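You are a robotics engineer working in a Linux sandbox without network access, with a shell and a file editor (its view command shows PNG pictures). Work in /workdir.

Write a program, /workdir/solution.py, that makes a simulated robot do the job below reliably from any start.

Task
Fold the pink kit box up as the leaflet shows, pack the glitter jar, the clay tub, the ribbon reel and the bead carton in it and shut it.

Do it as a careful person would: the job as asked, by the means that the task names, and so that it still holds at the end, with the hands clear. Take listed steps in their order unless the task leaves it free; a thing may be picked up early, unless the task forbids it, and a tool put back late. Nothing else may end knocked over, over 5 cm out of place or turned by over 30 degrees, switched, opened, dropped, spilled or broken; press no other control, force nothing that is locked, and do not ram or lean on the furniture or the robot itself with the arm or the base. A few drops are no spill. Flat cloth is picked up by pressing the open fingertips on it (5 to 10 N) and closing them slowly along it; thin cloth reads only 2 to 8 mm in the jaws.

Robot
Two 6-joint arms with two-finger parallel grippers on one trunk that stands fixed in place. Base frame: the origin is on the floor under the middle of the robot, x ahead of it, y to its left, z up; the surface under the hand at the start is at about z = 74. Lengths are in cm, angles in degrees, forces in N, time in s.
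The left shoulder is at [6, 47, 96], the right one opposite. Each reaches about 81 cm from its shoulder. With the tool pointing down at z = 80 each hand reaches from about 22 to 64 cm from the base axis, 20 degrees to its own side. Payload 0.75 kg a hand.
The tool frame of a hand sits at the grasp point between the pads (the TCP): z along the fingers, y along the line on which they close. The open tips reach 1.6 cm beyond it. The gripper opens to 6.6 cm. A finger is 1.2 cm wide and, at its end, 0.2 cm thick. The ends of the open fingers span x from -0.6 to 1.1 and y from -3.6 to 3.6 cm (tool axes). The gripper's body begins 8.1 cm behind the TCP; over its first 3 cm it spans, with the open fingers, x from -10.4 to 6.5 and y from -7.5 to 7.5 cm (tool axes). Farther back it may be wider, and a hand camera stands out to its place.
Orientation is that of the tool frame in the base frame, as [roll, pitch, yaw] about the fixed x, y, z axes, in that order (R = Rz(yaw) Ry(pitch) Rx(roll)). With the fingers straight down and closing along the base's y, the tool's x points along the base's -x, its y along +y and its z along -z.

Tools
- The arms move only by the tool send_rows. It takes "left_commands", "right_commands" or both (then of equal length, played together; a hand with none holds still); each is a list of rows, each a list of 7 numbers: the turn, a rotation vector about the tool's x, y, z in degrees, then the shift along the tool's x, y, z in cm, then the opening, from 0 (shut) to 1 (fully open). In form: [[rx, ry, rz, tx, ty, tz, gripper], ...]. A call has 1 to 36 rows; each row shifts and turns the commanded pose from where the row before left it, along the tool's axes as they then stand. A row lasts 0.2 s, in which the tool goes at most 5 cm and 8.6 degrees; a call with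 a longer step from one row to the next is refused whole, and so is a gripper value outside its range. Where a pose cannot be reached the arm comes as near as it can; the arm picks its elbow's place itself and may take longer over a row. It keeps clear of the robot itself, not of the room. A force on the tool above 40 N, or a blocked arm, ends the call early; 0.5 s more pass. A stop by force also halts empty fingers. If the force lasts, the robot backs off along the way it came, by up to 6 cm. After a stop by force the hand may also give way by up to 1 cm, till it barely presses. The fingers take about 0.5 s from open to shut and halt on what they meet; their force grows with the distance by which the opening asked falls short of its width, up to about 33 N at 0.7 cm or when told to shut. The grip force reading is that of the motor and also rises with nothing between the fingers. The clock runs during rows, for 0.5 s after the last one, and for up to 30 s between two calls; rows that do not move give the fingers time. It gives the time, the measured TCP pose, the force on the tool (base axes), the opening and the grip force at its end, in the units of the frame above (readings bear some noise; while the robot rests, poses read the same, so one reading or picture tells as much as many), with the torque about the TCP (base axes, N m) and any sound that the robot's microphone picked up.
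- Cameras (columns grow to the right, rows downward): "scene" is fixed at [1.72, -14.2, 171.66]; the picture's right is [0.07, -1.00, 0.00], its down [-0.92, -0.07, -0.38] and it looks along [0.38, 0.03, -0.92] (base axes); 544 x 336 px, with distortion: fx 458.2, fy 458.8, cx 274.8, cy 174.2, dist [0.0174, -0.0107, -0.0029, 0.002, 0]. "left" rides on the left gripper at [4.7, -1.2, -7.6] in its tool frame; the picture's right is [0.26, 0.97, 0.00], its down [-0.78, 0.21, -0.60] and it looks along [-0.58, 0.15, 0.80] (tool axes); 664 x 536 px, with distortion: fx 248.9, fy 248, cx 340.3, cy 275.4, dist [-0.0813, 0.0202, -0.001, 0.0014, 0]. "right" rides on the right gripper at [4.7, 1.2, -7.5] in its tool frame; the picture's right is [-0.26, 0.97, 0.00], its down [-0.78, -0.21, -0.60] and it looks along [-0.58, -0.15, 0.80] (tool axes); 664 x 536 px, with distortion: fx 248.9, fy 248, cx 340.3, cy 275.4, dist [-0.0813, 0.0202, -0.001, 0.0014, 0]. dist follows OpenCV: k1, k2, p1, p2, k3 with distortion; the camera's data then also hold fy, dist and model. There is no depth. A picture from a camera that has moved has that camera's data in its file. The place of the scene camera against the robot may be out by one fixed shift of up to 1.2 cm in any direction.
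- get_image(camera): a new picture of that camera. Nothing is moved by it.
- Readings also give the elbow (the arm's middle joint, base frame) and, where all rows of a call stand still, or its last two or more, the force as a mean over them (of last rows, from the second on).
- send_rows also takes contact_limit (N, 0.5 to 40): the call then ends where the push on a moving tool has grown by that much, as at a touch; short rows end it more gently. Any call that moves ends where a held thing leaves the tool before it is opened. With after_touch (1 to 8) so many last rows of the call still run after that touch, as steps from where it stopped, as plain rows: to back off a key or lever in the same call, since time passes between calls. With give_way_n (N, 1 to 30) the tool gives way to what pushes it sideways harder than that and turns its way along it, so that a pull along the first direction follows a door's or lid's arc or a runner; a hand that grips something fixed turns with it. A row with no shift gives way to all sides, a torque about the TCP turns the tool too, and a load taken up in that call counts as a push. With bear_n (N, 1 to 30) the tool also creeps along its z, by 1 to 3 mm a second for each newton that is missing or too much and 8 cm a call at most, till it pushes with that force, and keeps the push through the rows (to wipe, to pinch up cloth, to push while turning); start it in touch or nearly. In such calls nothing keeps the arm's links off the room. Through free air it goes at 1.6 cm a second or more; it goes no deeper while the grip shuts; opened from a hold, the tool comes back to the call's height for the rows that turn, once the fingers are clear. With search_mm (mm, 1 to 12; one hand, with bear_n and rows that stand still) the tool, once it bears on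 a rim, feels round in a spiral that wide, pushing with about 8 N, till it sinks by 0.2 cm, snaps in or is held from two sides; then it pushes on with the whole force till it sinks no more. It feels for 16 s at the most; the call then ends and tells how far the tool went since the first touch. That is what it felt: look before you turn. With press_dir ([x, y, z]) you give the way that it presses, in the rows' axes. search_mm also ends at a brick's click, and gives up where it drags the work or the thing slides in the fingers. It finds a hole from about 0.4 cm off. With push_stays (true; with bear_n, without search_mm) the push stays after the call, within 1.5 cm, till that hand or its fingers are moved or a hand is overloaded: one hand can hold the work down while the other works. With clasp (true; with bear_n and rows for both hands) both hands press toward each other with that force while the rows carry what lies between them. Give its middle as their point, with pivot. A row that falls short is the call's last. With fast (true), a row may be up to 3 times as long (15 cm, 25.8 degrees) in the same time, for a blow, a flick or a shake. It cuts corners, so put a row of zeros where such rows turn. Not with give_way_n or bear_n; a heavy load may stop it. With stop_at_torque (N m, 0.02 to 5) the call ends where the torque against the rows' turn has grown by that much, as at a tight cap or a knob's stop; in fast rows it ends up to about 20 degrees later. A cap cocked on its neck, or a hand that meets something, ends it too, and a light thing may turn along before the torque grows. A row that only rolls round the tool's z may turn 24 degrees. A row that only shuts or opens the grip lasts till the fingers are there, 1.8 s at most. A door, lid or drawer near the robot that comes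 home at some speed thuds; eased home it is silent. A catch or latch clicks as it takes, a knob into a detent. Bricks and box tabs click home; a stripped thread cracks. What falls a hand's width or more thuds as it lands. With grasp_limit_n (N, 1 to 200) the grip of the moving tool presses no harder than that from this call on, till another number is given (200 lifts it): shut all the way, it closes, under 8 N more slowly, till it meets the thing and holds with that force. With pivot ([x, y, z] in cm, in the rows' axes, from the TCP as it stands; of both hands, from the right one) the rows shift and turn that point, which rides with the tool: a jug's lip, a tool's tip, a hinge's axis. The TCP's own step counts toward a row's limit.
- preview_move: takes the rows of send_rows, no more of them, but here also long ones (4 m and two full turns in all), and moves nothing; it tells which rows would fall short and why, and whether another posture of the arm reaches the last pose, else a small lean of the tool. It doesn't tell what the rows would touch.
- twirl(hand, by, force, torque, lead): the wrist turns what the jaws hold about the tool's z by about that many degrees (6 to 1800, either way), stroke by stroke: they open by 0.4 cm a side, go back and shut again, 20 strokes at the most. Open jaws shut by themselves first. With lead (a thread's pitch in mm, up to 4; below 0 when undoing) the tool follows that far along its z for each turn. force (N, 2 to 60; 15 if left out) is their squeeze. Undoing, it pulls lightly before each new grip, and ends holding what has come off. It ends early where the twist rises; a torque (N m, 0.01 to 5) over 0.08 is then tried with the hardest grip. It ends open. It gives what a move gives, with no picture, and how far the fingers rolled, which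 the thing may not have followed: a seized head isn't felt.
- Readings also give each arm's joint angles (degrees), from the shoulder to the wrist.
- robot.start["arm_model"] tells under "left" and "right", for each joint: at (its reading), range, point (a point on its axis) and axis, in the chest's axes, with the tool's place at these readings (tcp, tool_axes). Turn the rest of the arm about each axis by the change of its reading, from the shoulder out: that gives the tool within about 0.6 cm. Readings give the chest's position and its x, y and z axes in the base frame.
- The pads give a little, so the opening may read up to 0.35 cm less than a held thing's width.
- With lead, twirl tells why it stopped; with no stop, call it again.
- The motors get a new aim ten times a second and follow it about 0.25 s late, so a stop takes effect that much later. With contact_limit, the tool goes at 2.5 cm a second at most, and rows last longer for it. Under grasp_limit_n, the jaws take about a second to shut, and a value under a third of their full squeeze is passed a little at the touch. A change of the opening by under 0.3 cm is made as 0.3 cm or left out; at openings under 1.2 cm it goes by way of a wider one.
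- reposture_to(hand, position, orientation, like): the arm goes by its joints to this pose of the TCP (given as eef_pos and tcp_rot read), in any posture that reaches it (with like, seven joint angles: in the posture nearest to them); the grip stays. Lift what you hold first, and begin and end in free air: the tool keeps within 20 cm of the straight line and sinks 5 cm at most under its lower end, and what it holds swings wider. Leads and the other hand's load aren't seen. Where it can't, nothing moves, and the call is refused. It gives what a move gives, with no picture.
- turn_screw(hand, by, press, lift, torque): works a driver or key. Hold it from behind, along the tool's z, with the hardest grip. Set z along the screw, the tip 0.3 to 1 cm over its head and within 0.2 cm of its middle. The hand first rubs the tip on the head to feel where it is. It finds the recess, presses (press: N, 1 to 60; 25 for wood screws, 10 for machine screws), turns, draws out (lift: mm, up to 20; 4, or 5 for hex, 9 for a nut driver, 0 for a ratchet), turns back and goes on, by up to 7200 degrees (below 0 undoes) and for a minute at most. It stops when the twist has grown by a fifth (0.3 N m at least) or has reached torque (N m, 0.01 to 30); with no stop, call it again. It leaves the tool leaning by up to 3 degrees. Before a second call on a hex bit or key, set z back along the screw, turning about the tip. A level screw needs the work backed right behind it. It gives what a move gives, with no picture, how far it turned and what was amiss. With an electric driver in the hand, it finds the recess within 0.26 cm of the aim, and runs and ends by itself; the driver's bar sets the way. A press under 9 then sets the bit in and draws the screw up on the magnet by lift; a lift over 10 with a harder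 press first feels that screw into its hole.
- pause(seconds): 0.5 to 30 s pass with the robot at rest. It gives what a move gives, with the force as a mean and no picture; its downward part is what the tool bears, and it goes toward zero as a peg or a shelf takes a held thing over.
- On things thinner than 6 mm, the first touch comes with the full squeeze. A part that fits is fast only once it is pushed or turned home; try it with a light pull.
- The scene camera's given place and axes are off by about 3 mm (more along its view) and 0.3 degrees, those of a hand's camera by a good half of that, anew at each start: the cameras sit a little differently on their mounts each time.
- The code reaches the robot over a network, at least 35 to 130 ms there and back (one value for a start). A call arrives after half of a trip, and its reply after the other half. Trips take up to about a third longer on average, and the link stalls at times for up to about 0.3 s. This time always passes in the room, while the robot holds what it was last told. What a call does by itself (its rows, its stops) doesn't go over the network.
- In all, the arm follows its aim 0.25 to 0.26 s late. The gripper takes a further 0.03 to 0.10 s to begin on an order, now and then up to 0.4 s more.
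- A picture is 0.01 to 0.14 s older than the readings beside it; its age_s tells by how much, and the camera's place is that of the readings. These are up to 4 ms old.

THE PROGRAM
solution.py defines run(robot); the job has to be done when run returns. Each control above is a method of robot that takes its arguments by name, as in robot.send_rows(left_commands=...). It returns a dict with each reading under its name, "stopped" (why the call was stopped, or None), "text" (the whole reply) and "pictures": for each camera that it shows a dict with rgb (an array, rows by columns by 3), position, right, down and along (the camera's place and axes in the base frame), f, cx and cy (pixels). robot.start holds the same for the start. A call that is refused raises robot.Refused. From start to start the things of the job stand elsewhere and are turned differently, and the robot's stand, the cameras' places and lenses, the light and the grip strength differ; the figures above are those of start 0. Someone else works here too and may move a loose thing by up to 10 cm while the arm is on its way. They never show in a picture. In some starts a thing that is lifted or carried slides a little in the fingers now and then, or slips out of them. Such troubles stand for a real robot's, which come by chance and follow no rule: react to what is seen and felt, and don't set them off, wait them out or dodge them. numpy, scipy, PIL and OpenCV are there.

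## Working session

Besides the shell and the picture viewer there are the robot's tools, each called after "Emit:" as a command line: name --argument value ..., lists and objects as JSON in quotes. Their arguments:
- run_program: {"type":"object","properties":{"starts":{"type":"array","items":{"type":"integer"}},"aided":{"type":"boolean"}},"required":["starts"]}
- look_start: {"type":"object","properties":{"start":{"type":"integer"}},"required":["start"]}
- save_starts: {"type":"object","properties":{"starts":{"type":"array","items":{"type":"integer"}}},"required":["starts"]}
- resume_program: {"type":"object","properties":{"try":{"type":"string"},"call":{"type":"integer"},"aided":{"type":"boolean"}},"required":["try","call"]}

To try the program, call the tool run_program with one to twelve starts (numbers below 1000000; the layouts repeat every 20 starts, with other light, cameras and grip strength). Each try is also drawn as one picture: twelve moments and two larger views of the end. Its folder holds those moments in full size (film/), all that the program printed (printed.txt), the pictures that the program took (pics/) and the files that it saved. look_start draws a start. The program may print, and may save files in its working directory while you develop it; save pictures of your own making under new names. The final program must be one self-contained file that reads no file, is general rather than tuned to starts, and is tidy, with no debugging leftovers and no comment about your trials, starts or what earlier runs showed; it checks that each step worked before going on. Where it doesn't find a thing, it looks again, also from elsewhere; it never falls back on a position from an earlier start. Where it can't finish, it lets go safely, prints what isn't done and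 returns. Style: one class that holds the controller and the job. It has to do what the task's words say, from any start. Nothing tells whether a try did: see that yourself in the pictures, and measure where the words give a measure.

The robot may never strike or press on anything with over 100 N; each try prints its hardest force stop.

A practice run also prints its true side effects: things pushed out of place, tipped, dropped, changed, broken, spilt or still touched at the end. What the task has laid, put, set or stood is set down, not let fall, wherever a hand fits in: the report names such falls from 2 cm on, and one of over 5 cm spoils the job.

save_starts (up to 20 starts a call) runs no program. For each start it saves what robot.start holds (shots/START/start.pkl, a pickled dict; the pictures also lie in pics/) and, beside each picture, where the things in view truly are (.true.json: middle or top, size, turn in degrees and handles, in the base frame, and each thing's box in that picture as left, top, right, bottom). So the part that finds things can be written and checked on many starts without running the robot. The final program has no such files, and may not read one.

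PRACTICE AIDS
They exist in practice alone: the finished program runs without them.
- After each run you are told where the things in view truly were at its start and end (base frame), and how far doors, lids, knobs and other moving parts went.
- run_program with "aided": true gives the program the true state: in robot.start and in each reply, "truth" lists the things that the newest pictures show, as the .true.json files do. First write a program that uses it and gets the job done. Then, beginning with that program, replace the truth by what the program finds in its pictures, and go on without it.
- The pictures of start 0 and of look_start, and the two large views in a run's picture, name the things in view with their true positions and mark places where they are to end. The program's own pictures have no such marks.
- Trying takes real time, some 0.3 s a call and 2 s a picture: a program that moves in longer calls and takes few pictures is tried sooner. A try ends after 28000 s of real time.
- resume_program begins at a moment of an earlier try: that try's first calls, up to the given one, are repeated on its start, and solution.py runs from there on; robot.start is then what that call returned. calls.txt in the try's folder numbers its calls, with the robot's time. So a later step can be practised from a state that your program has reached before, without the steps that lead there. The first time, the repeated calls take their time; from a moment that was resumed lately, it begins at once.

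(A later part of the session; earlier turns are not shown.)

```bash
cd /workdir; cat ex.py; cat src/dev.py
```

```text
def cs(a): return np.cos(np.radians(a)), np.sin(np.radians(a))
class Work(Dev):
    def look(c,tag=''):
        c.sync(); say('LOOK',tag,c.angles())
    def pause(c,t):
        c.reading=c.robot.pause(seconds=t); c.note_move({'right':0})
    def straddle(c,panel,along,flip):
        H,u,n=c.crease(panel,along); ax=np.cross(u,n); R0=tool_axes(-n,u*flip)
        def at(x,z,lean,w,ask=None,push=0):
            R=turn(ax*lean)@R0
            return H+u*x+n*z+R@vec(0,flip*w/2,-TIP),R,w if ask is None else ask,-n*push
        return at
    def best(c,h,make,options=(1,-1),other=None):
        o=c.choose(h,make,options,other); say('TRIAL   chose',h,o,'room %.1f ease %.0f'%c.rating[1:3]); return o
    def slide(c,h,vecs):
        p,R=c.aim[h]; c.move(h,p+vecs,R,free=False)
    def drag(c,x,y,yaw=0):
        h='right'; c.look(); at=c.spot('base',0,-3,HALF); R=tool_axes(-UP,-c.axes[:,0])
        c.travel(h,at+UP*(TIP+3),R,6.); c.move(h,at+UP*(TIP+.5),step=1.5); P=-UP*12
        c.move(h,at+UP*TIP,push=P,free=False)
        B=turn([0,0,yaw]); c.move(h,vec(x,y,TABLE+2*HALF+TIP)+B@vec(0,-3,0),tool_axes(-UP,-B[:,0]),push=P,free=False,step=1,swing=3)
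        c.slide(h,UP*4); c.look('dragged')
    def start_side(c,s,along,top=44,hold=3,lim=22,w=4.08,dx=0,dt=0,only=False):
        h='right'; panel='side'+s
        f=c.best(h,lambda f:[c.straddle(panel,along,f)(-.65,3,-3,5.9),c.straddle(panel,along,f)(.3,0,top,4)])
        at=c.straddle(panel,along,f); H,u,n=c.crease(panel,along)
        def out(x,z,lean,w,ask=None,push=0,inward=0):
            lean+=dt; p,R,ask,F=at(x-w*cs(lean)[0],z-w*cs(lean)[1],lean,w,ask,push); return p,R,ask,F-u*inward
        tip=lambda:(c.pose(h)[0]+c.pose(h)[1]@vec(0,f*c.width(h)/2,TIP)-H)@u
        def rep(t):
            p,R=c.pose(h); ww=c.width(h); c.sync(); H,u,n=c.crease(panel,along)
            a=p+R@vec(0,f*ww/2,TIP)-H; b=p+R@vec(0,-f*ww/2,TIP)-H
            say(f'TRIAL   {t}: got {c.angle[panel]:.1f} outer {a@u:.2f} {a[2]+HALF:.2f} inner {b@u:.2f} {b[2]+HALF:.2f} w {ww} N {c.reading[h+"_finger_force"]} F {c.force(h)}')
        x=4.95+dx
        c.travel(h,*out(x,2,-3,5.6)[:3],height=2); c.move(h,*out(x,.4,-3,5.6),step=1)
        c.move(h,*out(x,-HALF,-2.6,5.6,push=8),free=False); rep('down'); x=tip()
        c.move(h,*out(x,-HALF,-3,4.9,4.3,push=8),free=False,grasp_limit_n=5); rep('drawn'); x=tip()
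        c.move(h,*out(x,-HALF,-7,c.width(h),c.width(h),push=5,inward=1.5),free=False); rep('tilted')
        c.move(h,*out(x,-HALF,-7,w,push=5,inward=1.5),free=False,grasp_limit_n=lim); rep('set'); x=tip()
        c.move(h,*out(x,-HALF,.7,w,push=12,inward=2),free=False,swing=3); rep('level'); x=tip()
        c.move(h,*out(x,-HALF,.7,3.9,3.1,push=12),free=False); rep('squeezed')
        if only or c.width(h)<3.6:
            c.move(h,*out(x,-HALF,0,4.,4.2),free=False); c.move(h,*out(x,1.5,0,4.2),free=False); c.look(); return False
        x0=tip()-4.0
        on=lambda a,ask=3.1,push=10,up=0:at(x0+.3*cs(a)[1],-HALF+up+.3*cs(a)[1],a,4.,ask,push)
        for a in range(11,top+1,11):
            c.move(h,*on(a),free=False,swing=4); rep(a)
        if hold: c.pause(hold)
        c.move(h,*on(top*.45,push=2),free=False)
        c.play({h:[on(top*.45,5.0,0,.2),on(top*.45,5,0,1),on(8,5.,0,4)]},free=False)
        c.look('started'); return True
    def fold_path(c,panel,along,flip,top,press,most=38):
        at=c.straddle(panel,along,flip); L=CREASES[panel][3]; a0=c.angle[panel]
        edge=lambda a:vec(L*cs(a)[0]+HALF*cs(a)[1],L*cs(a)[1]-HALF*cs(a)[0])
        d=min(6.05-edge(a0)[0],4.); inner=vec(-d,HALF); hook=edge(a0)[1]+HALF; path=[]; free=None; lean=-3
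        for a in list(np.arange(a0,top-3,6.))+[top]:
            e=edge(a)-inner
            if free is None and a-lean>58: free=(a,lean)
            if free is None: lean=np.degrees(np.arctan2(e[1],e[0])-np.arcsin(min(1,hook/np.linalg.norm(e))))
            else: lean=np.interp(a,[free[0],max(free[0]+1,115)],[free[1],32])
            if lean>most or (a>112 and d<3): break
            if a-90<lean-4.5: w=e@cs(lean)-0.08*(e@cs(lean+90))
            else:
                nrm=vec(cs(a)[1],-cs(a)[0]); w=(HALF-inner@nrm)/(vec(*cs(lean))@nrm)
            path.append(at(-d,HALF,lean,w,w-np.interp(a,[20,60],[.5,.15]),press)); got=a
        return at,d,path,got
    def fold(c,h,panel,along,top,press=16,lim=12,hold=10):
        flip=c.best(h,lambda f:c.fold_path(panel,along,f,top,press)[2])
        at,d,path,got=c.fold_path(panel,along,flip,top,press); say('TRIAL fold from',c.angle[panel],'to',got,'d',d)
        c.travel(h,*at(-d,5.5,-3,6.6)[:3]); c.move(h,*at(-d,.7,-3,6.6),step=1.2)
        c.move(h,*at(-d,HALF,-3,6.6,push=press),free=False,step=.3)
        c.play({h:path[:1]},free=False,grasp_limit_n=lim,step=.1)
        for k in range(1,len(path),4): c.play({h:path[k:k+4]},free=False)
        c.pause(hold if got==top else 3)
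        back=path[::-1][:int(len(path)*.6):2]
        c.play({h:[(p,R,w+.3,f*.6) for p,R,w,f in back]+[at(-d,HALF,10,6.5,push=3),at(-d,1,8,6.5),at(-d,5.5,3,6.5)]},free=False)
        c.look('folded'); return got==top
    def clamp_wall(c,h,panel,along,depth=2.6,lean=0):
        c.look(); L=CREASES[panel][3]; H,u,n=c.crease(panel,along); co,si=cs(c.angle[panel]); d=u*co+n*si; nr=np.cross(np.cross(u,n),d)
        z=turn(nr*lean)@-d; tip=H+d*(L-depth)
        f=c.best(h,lambda f:[(tip-z*TIP,tool_axes(z,nr*f))]); R=tool_axes(z,nr*f)
        c.travel(h,tip-z*TIP+d*(depth+1.5),R,3.); c.move(h,tip-z*TIP,step=1.5); c.move(h,opening=0,grasp_limit_n=20)
        say('clamped',c.width(h))
    def place(c,x,y,yaw,panel='side+'):
        h='right'; c.clamp_wall(h,panel,-4); c.sync(); p,R=c.pose(h); B=turn([0,0,yaw])@c.axes.T
        c.move(h,vec(x,y,c.origin[2])+B@(p-c.origin),B@R,step=1.5,swing=4); c.settle(h)
        c.move(h,opening=2.5); c.slide(h,UP*5); c.fake(x=x,y=y,yaw=yaw); c.look('placed')
    def park(c,h):
        c.travel(h,vec(28,24,92) if h=='left' else vec(27,-42,97),DOWN)
    def pin(c,h,tips,press=14,leans=(0,10,20,30,40),toward=(0,-30,-60),others=None):
        def mk(o):
            k,az,lean,roll=o; tip=tips[k]
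            away=turn([0,0,az])@unit((c.model[h]['point'][1]-tip)*[1,1,0])
            z=-UP*cs(lean)[0]-away*cs(lean)[1]; R=tool_axes(z,away)@turn([0,0,roll])
            p=tip-z*TIP+UP*(.6*abs(R[2,0])+.2*abs(R[2,1])); return [(p+UP*9,R,0.),(p,R,0.)]
        p,R,w=mk(c.best(h,mk,[(k,az,l,r) for k in range(len(tips)) for az in toward for l in leans for r in range(0,360,45)],others))[1]
        c.travel(h,p+UP*3,R,w); c.move(h,p+UP*.6,step=1.2); c.move(h,p,push=-UP*press,step=.3,free=False)
        say('TRIAL pinned',c.pose(h)[0]-p,c.force(h))
    def unpin(c,h,up=8):
        c.slide(h,UP*up)
    def wall_grip(c,panel,along,lean,flip,depth=2.4):
        L=CREASES[panel][3]; H,u,n=c.crease(panel,along); co,si=cs(c.angle[panel]); d=u*co+n*si; nr=np.cross(np.cross(u,n),d)
        z=turn(c.axes[:,0]*lean)@-d if 'side' in panel else turn(nr*lean)@-d
        z=unit(z-nr*(z@nr)); return H+d*(L-depth)-z*TIP,tool_axes(z,nr*flip),d
    def hoist_path(c,panel,wall,along,top,o):
        H,u,n=c.crease(panel); ax=np.cross(n,u); H=H-UP*HALF
        p,R,d=c.wall_grip(wall,along,*o)
        return [(p+d*4,R,3.),(p,R,3.)]+[(H+turn(ax*a)@(p-H),turn(ax*a)@R,0.) for a in np.linspace(0,top,7)]
    def hoist(c,panel,tips,wall,along,top,hold=5,leans=(15,30),pins=(20,30,40),toward=(0,-30)):
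        # turn the box about the crease of a pinned panel
        h='right'; c.look(); far=[(vec(0,0,0),DOWN,0.)]
        o=c.best(h,lambda o:c.hoist_path(panel,wall,along,top,o),[(l,f) for l in leans for f in (1,-1)],far)
        c.pin('left',tips,leans=pins,toward=toward,others=c.hoist_path(panel,wall,along,top,o)[1::3]+c.hoist_path(panel,wall,along,top,o)[-1:])
        c.look(); path=c.hoist_path(panel,wall,along,top,o)
        c.travel(h,*path[0]); c.move(h,*path[1],step=1.5); c.move(h,opening=0,grasp_limit_n=25); c.move(h); c.look('clamped %s'%c.width(h))
        for k in (3,6):
            c.play({h:path[k:k+3]},free=False,swing=5); say('TRIAL hoist',c.angles(),c.force(h),c.force('left'))
        c.pause(hold); c.pic('scene','hoist')
        c.play({h:path[-2:4:-1]},free=False,swing=5); c.slide('left',-c.aim['left'][1][:,2]*7+UP*3)
        c.play({h:path[4:1:-1]},free=False,swing=5); c.move(h,opening=2.5); c.move(h,*path[0][:2]); c.fake(**{panel:25}); c.look('hoisted')
    def roll_path(c,flip,tilt,lean0=25):
        X,Y,Z=c.axes.T; a0=c.angle['front']
        def at(y,z,lean,w,force=(0,0),ask=None):
            R=turn(-X*lean)@turn(-Y*tilt)@tool_axes(-Z,Y*flip)
            return c.origin+Y*y+Z*(z+.6*cs(tilt)[1])+R@vec(0,flip*w/2,-TIP),R,w if ask is None else ask,Y*force[0]+Z*force[1]
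        edge=lambda a:vec(7.65+9.6*cs(a)[0]+.15*cs(a)[1],9.6*cs(a)[1]-.15*cs(a)[0])
        e=edge(a0); up=[at(e[0]+1.5,e[1]+4,lean0,1.5),at(e[0]+1.5,max(.8,e[1]-2),lean0,1.5)]
        for a in np.linspace(a0,90,8): e=edge(a); up.append(at(e[0]+.2,max(.8,e[1]-2),lean0,1.5,2*vec(-cs(a)[1],cs(a)[0])))
        def on(a,t,lean,w,f,r=2.8):
            co,si=cs(t); p=vec(7.65+4.51*cs(a)[0],4.51*cs(a)[1])+.69*vec(*cs(90+min(t,np.interp(t,[90,170],[65,90]))))+r*vec(-si,co)+.15*vec(co,si)
            if w is None: w=7.8+4.51*cs(a)[0]-p[0]+np.interp(t,[105,150],[.4,0])
            return at(p[0]+(.2 if t<90 else 0),p[1],lean,w,-f*vec(co,si) if t<=90 else (0,-f*si))
        over=[on(92,t,lean0*(1-t/75),np.interp(t,[0,75],[1.5,4.0]),5) for t in range(15,76,15)]
        down=[on(88,68,0,4,1),on(c.FW,68,0,4,1)]+[on(np.interp(t,[135,180],[c.FW,90]),t,0,None,5) for t in range(90,181,15)]
        return up,over,down
    FW=84
    def roll(c,pin=True):
        h='left'; c.look(); far=[(vec(0,0,0),DOWN,0.)]
        o=c.best(h,lambda o:sum(c.roll_path(*o),[]),[(f,t) for t in (0,10,20) for f in (1,-1)],far)
        if pin: c.pin('right',[c.spot('base',0,y,HALF) for y in (-2,-4)],leans=(20,30,40),toward=(0,30),others=sum(c.roll_path(*o),[])[9::3],press=10)
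        c.look(); up,over,down=c.roll_path(*o)
        c.travel(h,*up[0][:3]); c.move(h,*up[1],step=1.5)
        for part in [up[2:],over,down[:2]]+[[d] for d in down[2:]]:
            c.play({h:part},free=False,step=1,swing=4); say('TRIAL roll',c.angles(),c.pose(h)[0]-c.aim[h][0],c.force(h),c.width(h))
            if part[0] is down[3]: c.pic('right','over')
        c.move(h,opening=0,grasp_limit_n=200,free=False); c.pause(1); say('TRIAL squeezed',c.angles(),c.width(h),[l for l in c.reading['text'].split('\n') if 'click' in l]); c.pic('right','sq')
        c.move(h,opening=3,free=False); c.slide(h,UP*7+c.axes[:,1]*2); c.look('rolled'); c.pic('right','rolled')
    def ear_path(c,panel,flip,top=150):
        sg=1 if panel[-1]=='+' else -1; fy=1 if 'front' in panel else -1
        r=4.3 if fy>0 else 3.9; a0=c.angle[panel]; side='side'+panel[-1]
        def at(a,w,up=0):
            ang={panel:a}; rot,_=c.frame(panel,{panel:a,side:max(c.angle[side],85)}); z=-sg*rot[:,0]
            return c.spot(panel,sg*(11.4+up),fy*(7.35+r),0,ang)-z*TIP,tool_axes(z,rot[:,2]*flip),w
        return at,[at(a0,2.4,4),at(a0,2.4)]+[at(a,0.) for a in np.linspace(a0,top,11)]
    def fold_ear(c,panel,f,top=150,hold=10):
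        h='right'; c.look(); at,path=c.ear_path(panel,f,top)
        c.travel(h,*path[0]); c.move(h,*path[1],step=1.5); c.move(h,opening=0,grasp_limit_n=15); c.move(h); say('TRIAL clamped',c.width(h))
        c.play({h:path[3:]},free=False,swing=8); say('TRIAL ear',c.angles(),c.force(h))
        c.pause(hold); back=top*.645-5
        c.play({h:[at(a,0.) for a in np.linspace(top,back,5)[1:]]},free=False,swing=8); c.move(h,opening=2.); c.move(h,*at(back,2.,4)); c.fake(**{panel:90}); c.look('ear done')
    def ears(c):
        for s in '+-':
            c.look(); names=['back ear'+s,'front ear'+s]; far=[(vec(0,0,0),DOWN,0.)]
            fl=[c.best('right',lambda f:c.ear_path(n,f)[1],other=far) for n in names]
            sweep=c.ear_path(names[1],fl[1])[1]
            if s=='+' or c.room('right',sweep)<1.5:
                if s=='-': c.unpin('left')
                c.pin('left',[c.spot('inner',x,16,HALF) for x in (0,-6,6)],press=10,leans=(10,20,30),others=sweep[::2])
            for n,f in zip(names,fl): c.fold_ear(n,f)
        c.unpin('left')
    def fake(c,x=None,y=None,yaw=None,**ang):
        if 'truth' in c.reading: return
        if x: c.T['pink kit box'].update(centre=[x,y,74.1],yaw=yaw+180)
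        for n,k in NAMES.items():
            if k in ang: c.T.setdefault(n,{})['now']=ang[k]
    def rep(c,t,h='right'): say('TRIAL',t,c.angles(),c.pose(h)[0]-c.aim[h][0],c.force(h),c.width(h),*[l for l in c.reading['text'].split('\n') if 'heard' in l])
    def front_grip(c,flip,tilt,z=1.7):
        X,Y,Z=c.axes.T; R=turn(-Y*tilt)@tool_axes(-Z,Y*flip); return c.spot('base',0,7.32,z)-R[:,2]*TIP,R
    def hold_front(c):
        h='left'; c.look()
        mk=lambda o:[(c.front_grip(*o)[0]+UP*k,c.front_grip(*o)[1],3.5) for k in (5,0)]
        path=mk(c.best(h,mk,[(f,t) for t in (0,10,20) for f in (1,-1)]))
        c.travel(h,*path[0]); c.move(h,*path[1],step=1.5); c.move(h,opening=0,grasp_limit_n=25); c.move(h); c.look('held %s'%c.width(h))
        p,R=c.pose(h); c.held=c.axes.T@(p-c.origin),c.axes.T@R; c.aim[h]=p,R
    def box_at(c,x,y,yaw,tilt=0):
        B=turn([0,0,yaw]); edge=vec(x,y,TABLE)+B[:,1]*7.8; c.axes=B@turn([-tilt,0,0]); c.origin=edge+c.axes@vec(0,-7.8,HALF)
        return c.origin+c.axes@c.held[0],c.axes@c.held[1],0.
    def lid_pose(c,panel,x,y,n,flip,w,ang,tilt=0):
        rot,_=c.frame(panel,ang); z=turn(rot[:,2]*tilt)@rot[:,1]
        return c.spot(panel,x,y,n,ang)-z*TIP,tool_axes(z,rot[:,2]*flip),w
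    def raise_lid(c,x,y,yaw):
        h='right'; c.move('left',*c.box_at(x,y,yaw),step=1.5,swing=4); c.fake(x=x,y=y,yaw=yaw); c.rep('moved','left')
        c.move('left',*c.box_at(x,y,yaw,18),step=1,swing=3); c.rep('tilted','left')
        at=lambda f,b,w,yy=-27.3:c.lid_pose('flap',0,yy,0,f,w,{'back':b})
        def mk(f):
            c.box_at(x,y,yaw,18); a=[at(f,-2,5.,-32),at(f,-2,5.)]; c.box_at(x,y,yaw)
            return a+[at(f,b,0.) for b in range(30,91,10)]
        f=c.best(h,mk); path=mk(f)
        c.travel(h,*path[0],height=12); c.move(h,*path[1],step=1.5); c.move(h,opening=0,grasp_limit_n=15); c.move(h); c.rep('clamped')
        L=[];Rr=[]
        for k in range(1,7): L.append(c.box_at(x,y,yaw,18-3*k)); Rr.append(at(f,5*k,0.))
        c.play({'left':L,h:Rr},free=False,swing=8); c.rep('lowered')
        c.play({h:path[3:]},free=False,swing=6); c.rep('up'); c.pause(8); c.pic('scene','up')
        c.play({h:[at(f,b,0.) for b in (80,70,60,52)]},free=False); c.move(h,opening=4); c.move(h,*at(f,52,4.,-32)); c.fake(back=52); c.look('raised')
    def fold_wing(c,s,top=110,hold=5):
        h='right'; c.look(); sg=1 if s=='+' else -1; P='wing'+s; b0=c.angle['back']; a0=c.angle[P]
        at=lambda f,a,w,y=-22.8:c.lid_pose(P,sg*10.7,y,0,f,w,{P:a,'back':b0+(62-b0)*min(1,max(0,a-a0)/60)},sg*25*min(1,a/100)**2)
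        mk=lambda f:[at(f,a0,5.,-27),at(f,a0,5.)]+[at(f,a,0.) for a in np.linspace(a0,top,9)]
        f=c.best(h,mk); path=mk(f)
        c.travel(h,*path[0],height=21); c.move(h,*path[1],step=1.5); c.move(h,opening=0,grasp_limit_n=12); c.move(h); c.rep('clamped')
        c.play({h:path[3:7]},free=False); c.rep('roll'); c.play({h:path[7:]},free=False); c.rep('roll'); c.pause(hold); c.pic('left','wing'+s)
        c.play({h:[at(f,a,0.) for a in (95,80,65)]},free=False); c.move(h,opening=1.6); c.move(h,*at(f,65,1.6,-31)); c.fake(**{P:60}); c.look('wing')
    def hem_wing(c,s,w=1.4,hold=8):
        h='right'; c.look(); sg=1 if s=='+' else -1
        at=lambda f,x,y,lo,hi:c.lid_pose('lid',sg*x,y,(lo+hi)/2,f,hi-lo,{})
        mk=lambda f:[at(f,13.3,-28,-1.2,2.3),at(f,13.3,-21.8,-1.2,2.3),at(f,8.5,-21.8,-1.2,2.3),at(f,5.7,-21.8,-1.2,2.3),at(f,5.7,-21.8,-.15,w-.15)]
        f=c.best(h,mk); path=mk(f)
        c.travel(h,*path[0],height=21); c.move(h,*path[1],step=2)
        for p in path[2:]: c.move(h,*p,step=1,free=False); c.rep('hem')
        c.pause(hold); c.pic('left','hem'+s); c.rep('held')
        c.play({h:[at(f,5.7,-21.8,-1,3),at(f,9,-21.8,-1,5.3),at(f,11,-21.8,-1,5.5),at(f,11,-30,-1,5.5)]},free=False); c.fake(**{'wing'+s:95}); c.look('hemmed')
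    def fold_flap(c,top=110,hold=8,low=22):
        h='right'; c.look(); b0=c.angle['back']
        at=lambda f,a,b,w,y=-28:c.lid_pose('flap',0,y,0,f,w,{'flap':a,'back':b})
        mk=lambda f:[at(f,0,b0,5.,-32.5),at(f,0,b0,5.)]+[at(f,top*k,b0+(low-b0)*min(1,k*1.3),0.) for k in np.linspace(0,1,9)]
        f=c.best(h,mk); path=mk(f)
        c.travel(h,*path[0],height=21); c.move(h,*path[1],step=1.5); c.move(h,opening=0,grasp_limit_n=30); c.move(h); c.rep('clamped')
        c.play({h:path[3:7]},free=False); c.rep('swing'); c.play({h:path[7:]},free=False); c.rep('swing'); c.pause(hold); c.pic('scene','flap')
        c.play({h:[at(f,a,b,0.) for a,b in ((95,low+8),(80,low+16),(62,48))]},free=False); c.move(h,opening=2.5); c.move(h,*at(f,62,48,2.5,-32.5)); c.fake(flap=60); c.look('flap')
    def hem_flap(c,w=1.1,hold=10):
        h='right'; c.look()
        at=lambda f,y,lo,hi:c.lid_pose('lid',0,y,(lo+hi)/2,f,hi-lo,{})
        mk=lambda f:[at(f,-31,-1.2,2.2),at(f,-26.5,-1.2,2.2),at(f,-23.3,-1.2,2.2),at(f,-23.3,-.15,w-.15)]
        f=c.best(h,mk); path=mk(f)
        c.travel(h,*path[0],height=23)
        for p in path[1:]: c.move(h,*p,step=1,free=False); c.rep('hem')
        c.pause(hold); c.rep('held')
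        c.play({h:[at(f,-23.3,-1,2.5),at(f,-26,-1,4.5),at(f,-31,-1,4.5)]},free=False); c.look('hemmed')

import pickle, os, copy, glob
np.set_printoptions(precision=2,suppress=True,linewidth=200)
LOG=open('log.txt','w',buffering=1)
def say(*a): print(*a,file=LOG)
SHORT={'left side':'LS','right side':'RS','left front ear':'LFE','right front ear':'RFE','left back ear':'LBE','right back ear':'RBE','front wall':'FW','wall top':'WT','inner wall':'IW','back wall':'BW','lid':'LID','left lid wing':'LW','right lid wing':'RW','lid flap':'FL'}
NAMES={'left side':'side+','right side':'side-','left front ear':'front ear+','right front ear':'front ear-','left back ear':'back ear+','right back ear':'back ear-','front wall':'front','wall top':'top','inner wall':'inner','back wall':'back','lid':'lid','left lid wing':'wing+','right lid wing':'wing-','lid flap':'flap'}
GOODS=['glitter jar','clay tub','ribbon reel','bead carton']
class Dev(Job):
    def __init__(s,robot):
        s.T={}; s.shots=[]; s.moves=[]; s.states={}; s.n=0; s.quiet=False
        super().__init__(robot); s.see(robot.start)
    def see(s,r):
        s.fresh=set()
        for t in r.get('truth',[]):
            n=t['name'].replace('pink kit box ',''); s.T[n]=t; s.fresh.add(n)
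    def angles(s):
        b=s.T.get('pink kit box',{})
        return ' '.join(f"{SHORT[n]}={t['now']:.0f}"+('' if n in s.fresh else '?') for n,t in s.T.items() if 'now' in t and abs(t['now'])>0.5)+f" | box {b.get('centre')} yaw {(b.get('yaw',0)+360)%360-180} tilt {b.get('tilt')}"
    def note_move(s,plans):
        s.n+=1; L=s.reading; s.see(L)
        extra=[l for l in L['text'].split('\n') if not l.startswith(('left_','right_','chest','clock','left joints','right joints','stops so'))]
        for h in plans:
            p,R=s.pose(h); a=s.aim[h]
            s.moves.append((h,s.command[h],s.aim[h],s.push[h],{k:v for k,v in L.items() if k not in('pictures','truth')}))
            say(f'#{s.n} t={L["clock"]}',h[0],'at',p,'err',p-a[0],np.round(turn_of(R@a[1].T),1),'F',L[h+'_contact_force'],'w',L[h+'_width'],L[h+'_finger_force'],extra or '')
        s.keep()
        if L.get('truth') and not s.quiet: say('      ',s.angles())
    def pic(s,cam,tag=''):
        s.n+=1; r=s.robot.get_image(camera=cam); s.see(r); p=r['pictures'][cam]
        cv2.imwrite(f'p_{tag}_{cam}.png',p['rgb'][:,:,::-1])
        s.shots.append((tag,cam,p,{k:v for k,v in s.reading.items() if k not in('pictures','text','truth')},r.get('truth')))
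        s.keep(); say(f'#{s.n} PIC',cam,tag,s.angles()); return p
    def true_box(s):
        b=s.T['pink kit box']; return vec(*b['centre'][:2],74.),turn([0,0,b['yaw']+180])
    def sync(s):
        o,B=s.true_box(); s.origin,s.axes=o+UP*HALF,B
        s.obstacles=np.array([[0,0,0.]]+[vec(*t['centre'][:2],t['foot_top_z'][1])+vec(x,y,0)*t['size'][0]/2 for n,t in s.T.items() if n in GOODS for x,y in ((0,0),(1,0),(-1,0),(0,1),(0,-1),(.7,.7),(.7,-.7),(-.7,.7),(-.7,-.7))])
        for n,k in NAMES.items():
            if n in s.T: s.angle[k]=s.T[n]['now']
    def keep(s):
        s.states[s.n]=copy.deepcopy({k:v for k,v in s.__dict__.items() if k not in('robot','reading','shots','moves','states')})
    def restore(s,run,n):
        s.__dict__.update(pickle.load(open(glob.glob(f'/workdir/runs/{run}*/states.pkl')[0],'rb'))[n])
    def save(s):
        pickle.dump(s.states,open('states.pkl','wb'))
        pickle.dump(s.shots,open('shots.pkl','wb')); pickle.dump((s.model,s.moves),open('moves.pkl','wb'))
    def cal4(s):
        s.offset={'right':vec(0.39,0.18,-0.43,-1.18,0.49,0.86),'left':vec(-0.22,-0.7,0.46,1.26,-0.36,-0.7)}
        for h in HANDS: s.aim[h]=s.pose(h)
FROM=None
def run(robot):
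    if FROM:
        c=Work.__new__(Work); c.leaflet=vec(54,-14,74),unit([-1,0,.2]); c.restore(*FROM); c.robot=robot; c.reading=robot.start; c.shots=[]; c.moves=[]; c.states={}; c.see(robot.start)
    else: c=Work(robot)
    try: exp(c)
    finally: c.save()
```

Emit:
resume_program --try "031_start4" --call 221 --aided true

```text
start 4: the program ran to its end; ended at 620 s after 78 calls; force stops 2, the hardest at 72 N; side effects: kit box front is still touched; kit box inner is still touched; picture: runs/032_start4/film.png
truly, at the start (base frame, cm): pink kit box middle [35.5, -13.9, 74.1], turned -180.0 degrees; glitter jar middle [39.1, 19.3, 76.5], turned -94.0 degrees; pink kit box inside top [35.5, -14.1, 74.3], turned -180.0 degrees; clay tub middle [38.5, 11.3, 76.4], turned -94.0 degrees; ribbon reel middle [29.1, 20.0, 75.9], turned -94.0 degrees; bead carton middle [28.5, 12.1, 76.0], turned -94.0 degrees; kit goods board middle [33.8, 15.7, 74.4], turned -94.0 degrees; pink kit box right side middle [24.6, -14.0, 74.1], turned to 0.0 degrees (shut 90.0, open 0.0); pink kit box right front ear middle [24.5, -3.8, 74.1], turned to -0.0 degrees (shut 90.0, open 0.0); pink kit box front wall middle [35.4, -4.0, 74.1], turned to -0.0 degrees (shut 90.0, open 0.0); pink kit box inner wall middle [35.4, 1.2, 74.1], turned to 0.0 degrees (shut 90.0, open 0.0); pink kit box wall top middle [35.4, -1.4, 74.1], turned to -0.0 degrees (shut 90.0, open 0.0); pink kit box right back ear middle [24.6, -23.8, 74.1], turned to 0.0 degrees (shut 90.0, open 0.0); pink kit box back wall middle [35.5, -23.8, 74.1], turned to -0.0 degrees (shut 90.0, open 0.0); pink kit box left side middle [46.4, -13.8, 74.1], turned to 0.0 degrees (shut 90.0, open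 0.0); pink kit box left front ear middle [46.3, -3.6, 74.1], turned to -0.0 degrees (shut 90.0, open 0.0)
truly, at the end (base frame, cm): pink kit box middle [33.5, -5.5, 74.7], turned -178.0 degrees; glitter jar middle [39.1, 19.3, 76.5], turned -94.0 degrees; pink kit box inside top [33.5, -5.6, 74.8], turned -178.0 degrees; clay tub middle [38.5, 11.3, 76.4], turned -94.0 degrees; ribbon reel middle [29.1, 20.0, 75.9], turned -94.0 degrees; bead carton middle [28.5, 12.1, 76.0], turned -94.0 degrees; pink kit box inner wall middle [33.2, 1.4, 77.6], turned to 100.7 degrees (shut 90.0, open 0.0); pink kit box front wall middle [33.2, 2.0, 77.5], turned to 89.9 degrees (shut 90.0, open 0.0); pink kit box wall top middle [33.2, 1.5, 79.8], turned to 79.8 degrees (shut 90.0, open 0.0); pink kit box lid flap middle [34.3, -28.4, 86.5], turned to 63.7 degrees (shut 90.0, open 0.0); pink kit box left front ear middle [39.0, 1.9, 77.5], turned to 89.6 degrees (shut 90.0, open 0.0); pink kit box right front ear middle [27.4, 1.5, 77.6], turned to 89.6 degrees (shut 90.0, open 0.0); pink kit box left side middle [42.2, -5.3, 77.0], turned to 88.8 degrees (shut 90.0, open 0.0); pink kit box right side middle [24.8, -5.9, 77.0], turned to 88.8 degrees (shut 90.0, open 0.0); pink kit box lid middle [34.1, -22.7, 80.7], turned to 0.1 degrees (shut 90.0, open 0.0); kit goods board middle [33.8, 15.7, 74.4], turned -94.0 degrees
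truly, parts that move: pink kit box right side turns from 90 (shut) to 0 (open) degrees: 0 at the start, 0 to 88.8 on the way, 88.8 at the end; pink kit box right front ear turns from 90 (shut) to 0 (open) degrees: -0 at the start, -0 to 89.6 on the way, 89.6 at the end; pink kit box front wall turns from 90 (shut) to 0 (open) degrees: -0 at the start, -0 to 90.5 on the way, 89.9 at the end; pink kit box inner wall turns from 90 (shut) to 0 (open) degrees: 0 at the start, 0 to 111.8 on the way, 100.7 at the end; pink kit box wall top turns from 90 (shut) to 0 (open) degrees: -0 at the start, -0 to 80.6 on the way, 79.8 at the end; pink kit box right back ear turns from 90 (shut) to 0 (open) degrees: 0 at the start, 0 to 88.9 on the way, 88.7 at the end; pink kit box back wall turns from 90 (shut) to 0 (open) degrees: -0 at the start, -1.1 to 75.2 on the way, 36 at the end; pink kit box left side turns from 90 (shut) to 0 (open) degrees: 0 at the start, 0 to 88.8 on the way, 88.8 at the end
```

```bash
cd /workdir; cat lf; ./lf 032; ./sh 032 3 0.9
```

```text
#!/bin/bash
/workdir/lg "$@" | sed 's/ RW=4?\?//; s/ [RL]BE=[0-9]*?\?//g; s/TRIAL //; s/ yaw / /' | cut -c1-170
224 LOOK RS=89 RFE=90? FW=90 IW=100 WT=79 LS=89 LFE=90? [30.4 -13.4] 5.0
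224 chose left (1 0) room 3.8 ease 7
228 LOOK held 0.87 RS=89 RFE=90? FW=90 IW=101 WT=80 LS=89 LFE=90? [32.9 -12.2 74.7] 0.0 tilt 4
229 moved RS=89 RFE=90? FW=90 IW=101 WT=80 LS=89 LFE=90? [33.0 -5.1] -2.0 tilt 1 [0.35 0.84 -0.56] [4.3 -7.5 -0.5] 0.9
230 tilted RS=89 RFE=90? FW=90 IW=101 WT=80 LS=89 LFE=90? [31.9 -5.5 76.3] 2.0 tilt 14 [-1. -0.04 -0.42] [3.1 -5.8 -3.9] 0.84
230 chose right 1 room 5.0 ease 30
234 clamped RS=89 RFE=90? FW=90 IW=101 WT=80 LS=89 LFE=90? [31.9 -5.4 76.4] 2.0 tilt 15 [-0.12 0.03 0.02] [-1. 0.2 -2.1] 0.98
235 lowered RS=89 RFE=90? FW=90 IW=101 WT=80 LS=89 LFE=90? LID=14 [33.4 -5.7 75.3] 0.0 tilt 3 [0.16 -0.29 -0.15] [3.2 -2.1 -3.8] 0.22
236 up RS=89 RFE=90? FW=90 IW=101 WT=80 LS=89 LFE=90? LID=12 [34.0 -5.5 75.0] 2.0 tilt 4 [0.48 -0.57 0.3 ] [-2.9 -5.4 -1. ] 0.22
241 LOOK raised RS=89 RFE=90? FW=90 IW=101 WT=80 LS=89 LFE=90? [33.8 -5.7 74.9] 2.0 tilt 4
241 LOOK RS=89 RFE=90? FW=90 IW=101 WT=80 LS=89 LFE=90? [33.8 -5.7 74.9] 2.0 tilt 4
241 chose right 1 room -7.9 ease 1
242 #242 t w 5.01 0.1 ['stopped in row 18 (right hand): the force on the tool passed its limit at 72 N (the readings are from after the stop); the commanded pose is now t
243 #243 t w 5.01 0.1 ['stopped in row 4 (right hand): the force on the tool passed its limit at 54 N (the readings are from after the stop); the commanded pose is now th
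245 clamped RS=89 RFE=90? FW=90 IW=101 WT=80 LS=89 LFE=90? [33.8 -5.7 74.9] 2.0 tilt 5 [-0.06 0.02 -0.07] [2.6 0.4 -1.1] 2.32
246 roll RS=89 RFE=90? FW=90 IW=101 WT=80 LS=89 LFE=90? LID=4 [33.8 -5.7 74.9] 2.0 tilt 5 [-0.23 -0.8 -0.33] [0. 0.3 -2.8] 0.0
247 roll RS=89 RFE=90? FW=90 IW=101 WT=80 BW=73 LS=89 LFE=90? LID=6 [32.7 -5.9 74.8] -2.0 tilt 5 [1.38 -1.49 0.51] [9. 0.2 4. ] 0.0
252 LOOK wing RS=89 RFE=90? FW=90 IW=101 WT=80 BW=34 LS=89 LFE=90? LID=6? [33.6 -5.7 74.9] 2.0 tilt 4
252 LOOK RS=89 RFE=90? FW=90 IW=101 WT=80 BW=34 LS=89 LFE=90? LID=6? [33.6 -5.7 74.9] 2.0 tilt 4
252 chose right -1 room 2.1 ease 25
256 hem RS=89 RFE=90? FW=90 IW=101 WT=80 BW=34? LS=89 LFE=90? [32.5 -5.7 74.8] -5.0 tilt 5 [1.07 -0.79 -0.02] [7.7 -2.9 -0.7] 3.47
257 hem RS=89 RFE=90? FW=90 IW=101 WT=80 BW=34? LS=89 LFE=90? LW=3 [32.0 -5.8 74.8] -8.0 tilt 5 [2.03 -1.07 0.34] [18.1 0.8 -3.4] 3.47
258 hem RS=89 RFE=90? FW=90 IW=101 WT=80 BW=34? LS=89 LFE=90? LW=8 [32.1 -5.8 74.9] -8.0 tilt 5 [1.99 -1.32 0.51] [18.6 -0.9 -2.8] 1.79
260 held RS=89 RFE=90? FW=90 IW=101 WT=80 BW=34? LS=89 LFE=90? LW=9 [32.1 -5.8 75.0] -8.0 tilt 5 [2.02 -1.37 0.65] [17.7 -0.9 -1.6] 1.43
261 LOOK hemmed RS=89 RFE=90? FW=90 IW=101 WT=80 BW=34? LS=89 LFE=90? [33.5 -5.7 74.9] 1.0 tilt 5
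261 LOOK RS=89 RFE=90? FW=90 IW=101 WT=80 BW=34? LS=89 LFE=90? [33.5 -5.7 74.9] 1.0 tilt 5
261 chose right 1 room 0.1 ease 19
265 clamped RS=89 RFE=90? FW=90 IW=101 WT=80 BW=34? LS=89 LFE=90? [33.6 -5.7 74.9] 2.0 tilt 5 [0.06 -0.08 0.04] [1.1 0.3 -3.6] 1.88
266 roll RS=89 RFE=90? FW=90 IW=101 WT=80 BW=34? LS=89 LFE=90? RW=36 LID=5 [33.9 -5.5 74.9] 2.0 tilt 5 [-0.52 -0.35 -0.38] [-3.2 -2.8 -1.4] 0.53
267 roll RS=89 RFE=90? FW=90 IW=101 WT=80 BW=34? LS=89 LFE=90? RW=79 LID=6 [34.1 -5.5 74.8] 3.0 tilt 5 [-0.51 -0.35 -0.23] [-3.2 -3.1 1.2] 0.64
272 LOOK wing RS=89 RFE=90? FW=90 IW=101 WT=80 BW=36 LS=89 LFE=90?5 [33.9 -5.6 74.8] 3.0 tilt 5
272 LOOK RS=89 RFE=90? FW=90 IW=101 WT=80 BW=36 LS=89 LFE=90?5 [33.9 -5.6 74.8] 3.0 tilt 5
272 chose right -1 room -0.3 ease 18
273 #273 t w 3.47 0.1 ["right hand out of reach approached as far as the arm can: row 20 (row 20: the arm would meet the robot's body; short by 0.4 cm and 0.0 degrees)"] 
274 #274 t w 3.47 0.1 ["right hand out of reach approached as far as the arm can: row 1 (row 1: the arm would meet the robot's body; short by 1.3 cm and 1.0 degrees)"] ||
275 hem RS=89 RFE=90? FW=90 IW=101 WT=80 BW=36? LS=89 LFE=90?5 [34.6 -5.2 74.8] 5.0 tilt 5 [0.71 -0. 0.34] [-3.3 -1.4 2.9] 3.47
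276 hem RS=89 RFE=90? FW=90 IW=101 WT=80 BW=36? LS=89 LFE=90?5 [35.3 -5.1 74.8] 9.0 tilt 5 [0.32 0.02 0.55] [-5.3 -0.4 2.3] 3.47
277 hem RS=89 RFE=90? FW=90 IW=101 WT=80 BW=36? LS=89 LFE=90?0 [35.3 -5.1 74.8] 9.0 tilt 5 [0.42 -0.08 0.28] [-2.6 -1.6 1.2] 1.71
279 held RS=89 RFE=90? FW=90 IW=101 WT=80 BW=36? LS=89 LFE=90? RW=32 [35.3 -5.1 74.8] 9.0 tilt 5 [0.44 -0.03 0.27] [-2. -1.4 1.5] 1.32
280 LOOK hemmed RS=89 RFE=90? FW=90 IW=101 WT=80 BW=36? LS=89 LFE=90? RW=35 [34.0 -5.6 74.8] 4.0 tilt 5
280 LOOK RS=89 RFE=90? FW=90 IW=101 WT=80 BW=36? LS=89 LFE=90? RW=35 [34.0 -5.6 74.8] 4.0 tilt 5
280 chose right 1 room 5.0 ease 30
284 clamped RS=89 RFE=90? FW=90 IW=101 WT=80 BW=36? LS=89 LFE=90? RW=35 [34.1 -5.5 74.8] 4.0 tilt 5 [0.14 -0.02 0.08] [1.9 -0.1 2.3] 0.17
285 swing RS=89 RFE=90? FW=90 IW=101 WT=80 BW=36? LS=89 LFE=90? FL=53 RW=35 [34.1 -5.4 74.8] 3.0 tilt 5 [-0.3 0.16 0.12] [-2.2 -1.6 1.7] 0.2
286 swing RS=89 RFE=90? FW=90 IW=101 WT=80 BW=36? LS=89 LFE=90? FL=109 RW=35 [34.0 -5.5 74.8] 3.0 tilt 5 [-0.52 0.08 0.09] [-2.7 -4. 1.7] 0.17
291 LOOK flap RS=89 RFE=90? FW=90 IW=101 WT=80 BW=36? LS=89 LFE=90? FL=64 RW=35? [34.1 -5.5 74.8] 3.0 tilt 5
291 LOOK RS=89 RFE=90? FW=90 IW=101 WT=80 BW=36? LS=89 LFE=90? FL=64 RW=35? [34.1 -5.5 74.8] 3.0 tilt 5
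291 chose right 1 room 5.0 ease 30
293 hem RS=89 RFE=90? FW=90 IW=101 WT=80 BW=36? LS=89 LFE=90? FL=64 RW=35 [34.0 -5.6 74.8] 3.0 tilt 5 [-0.01 -0.03 -0.07] [0.4 -1.2 3.1] 3.42
294 hem RS=89 RFE=90? FW=90 IW=101 WT=80 BW=36? LS=89 LFE=90? FL=64 RW=35 [35.5 -4.1 74.8] 3.0 tilt 5 [1.64 -2.25 0.46] [-5.3 -21.2 15.1] 3.42
295 hem RS=89 RFE=90? FW=90 IW=101 WT=80 BW=36? LS=89 LFE=90? FL=64 RW=35 [35.5 -4.0 74.8] 3.0 tilt 5 [1.72 -2.18 0.49] [-1.6 -20.3 13.6] 1.12
296 held RS=89 RFE=90? FW=90 IW=101 WT=80 BW=36? LS=89 LFE=90? FL=64 RW=35 [35.5 -3.9 74.7] 3.0 tilt 4 [1.75 -2.08 0.44] [-1.7 -16.2 11.3] 1.12
297 LOOK hemmed RS=89 RFE=90? FW=90 IW=101 WT=80 BW=36? LS=89 LFE=90? FL=64 RW=35? [33.4 -5.4 74.7] 2.0 tilt 4
```

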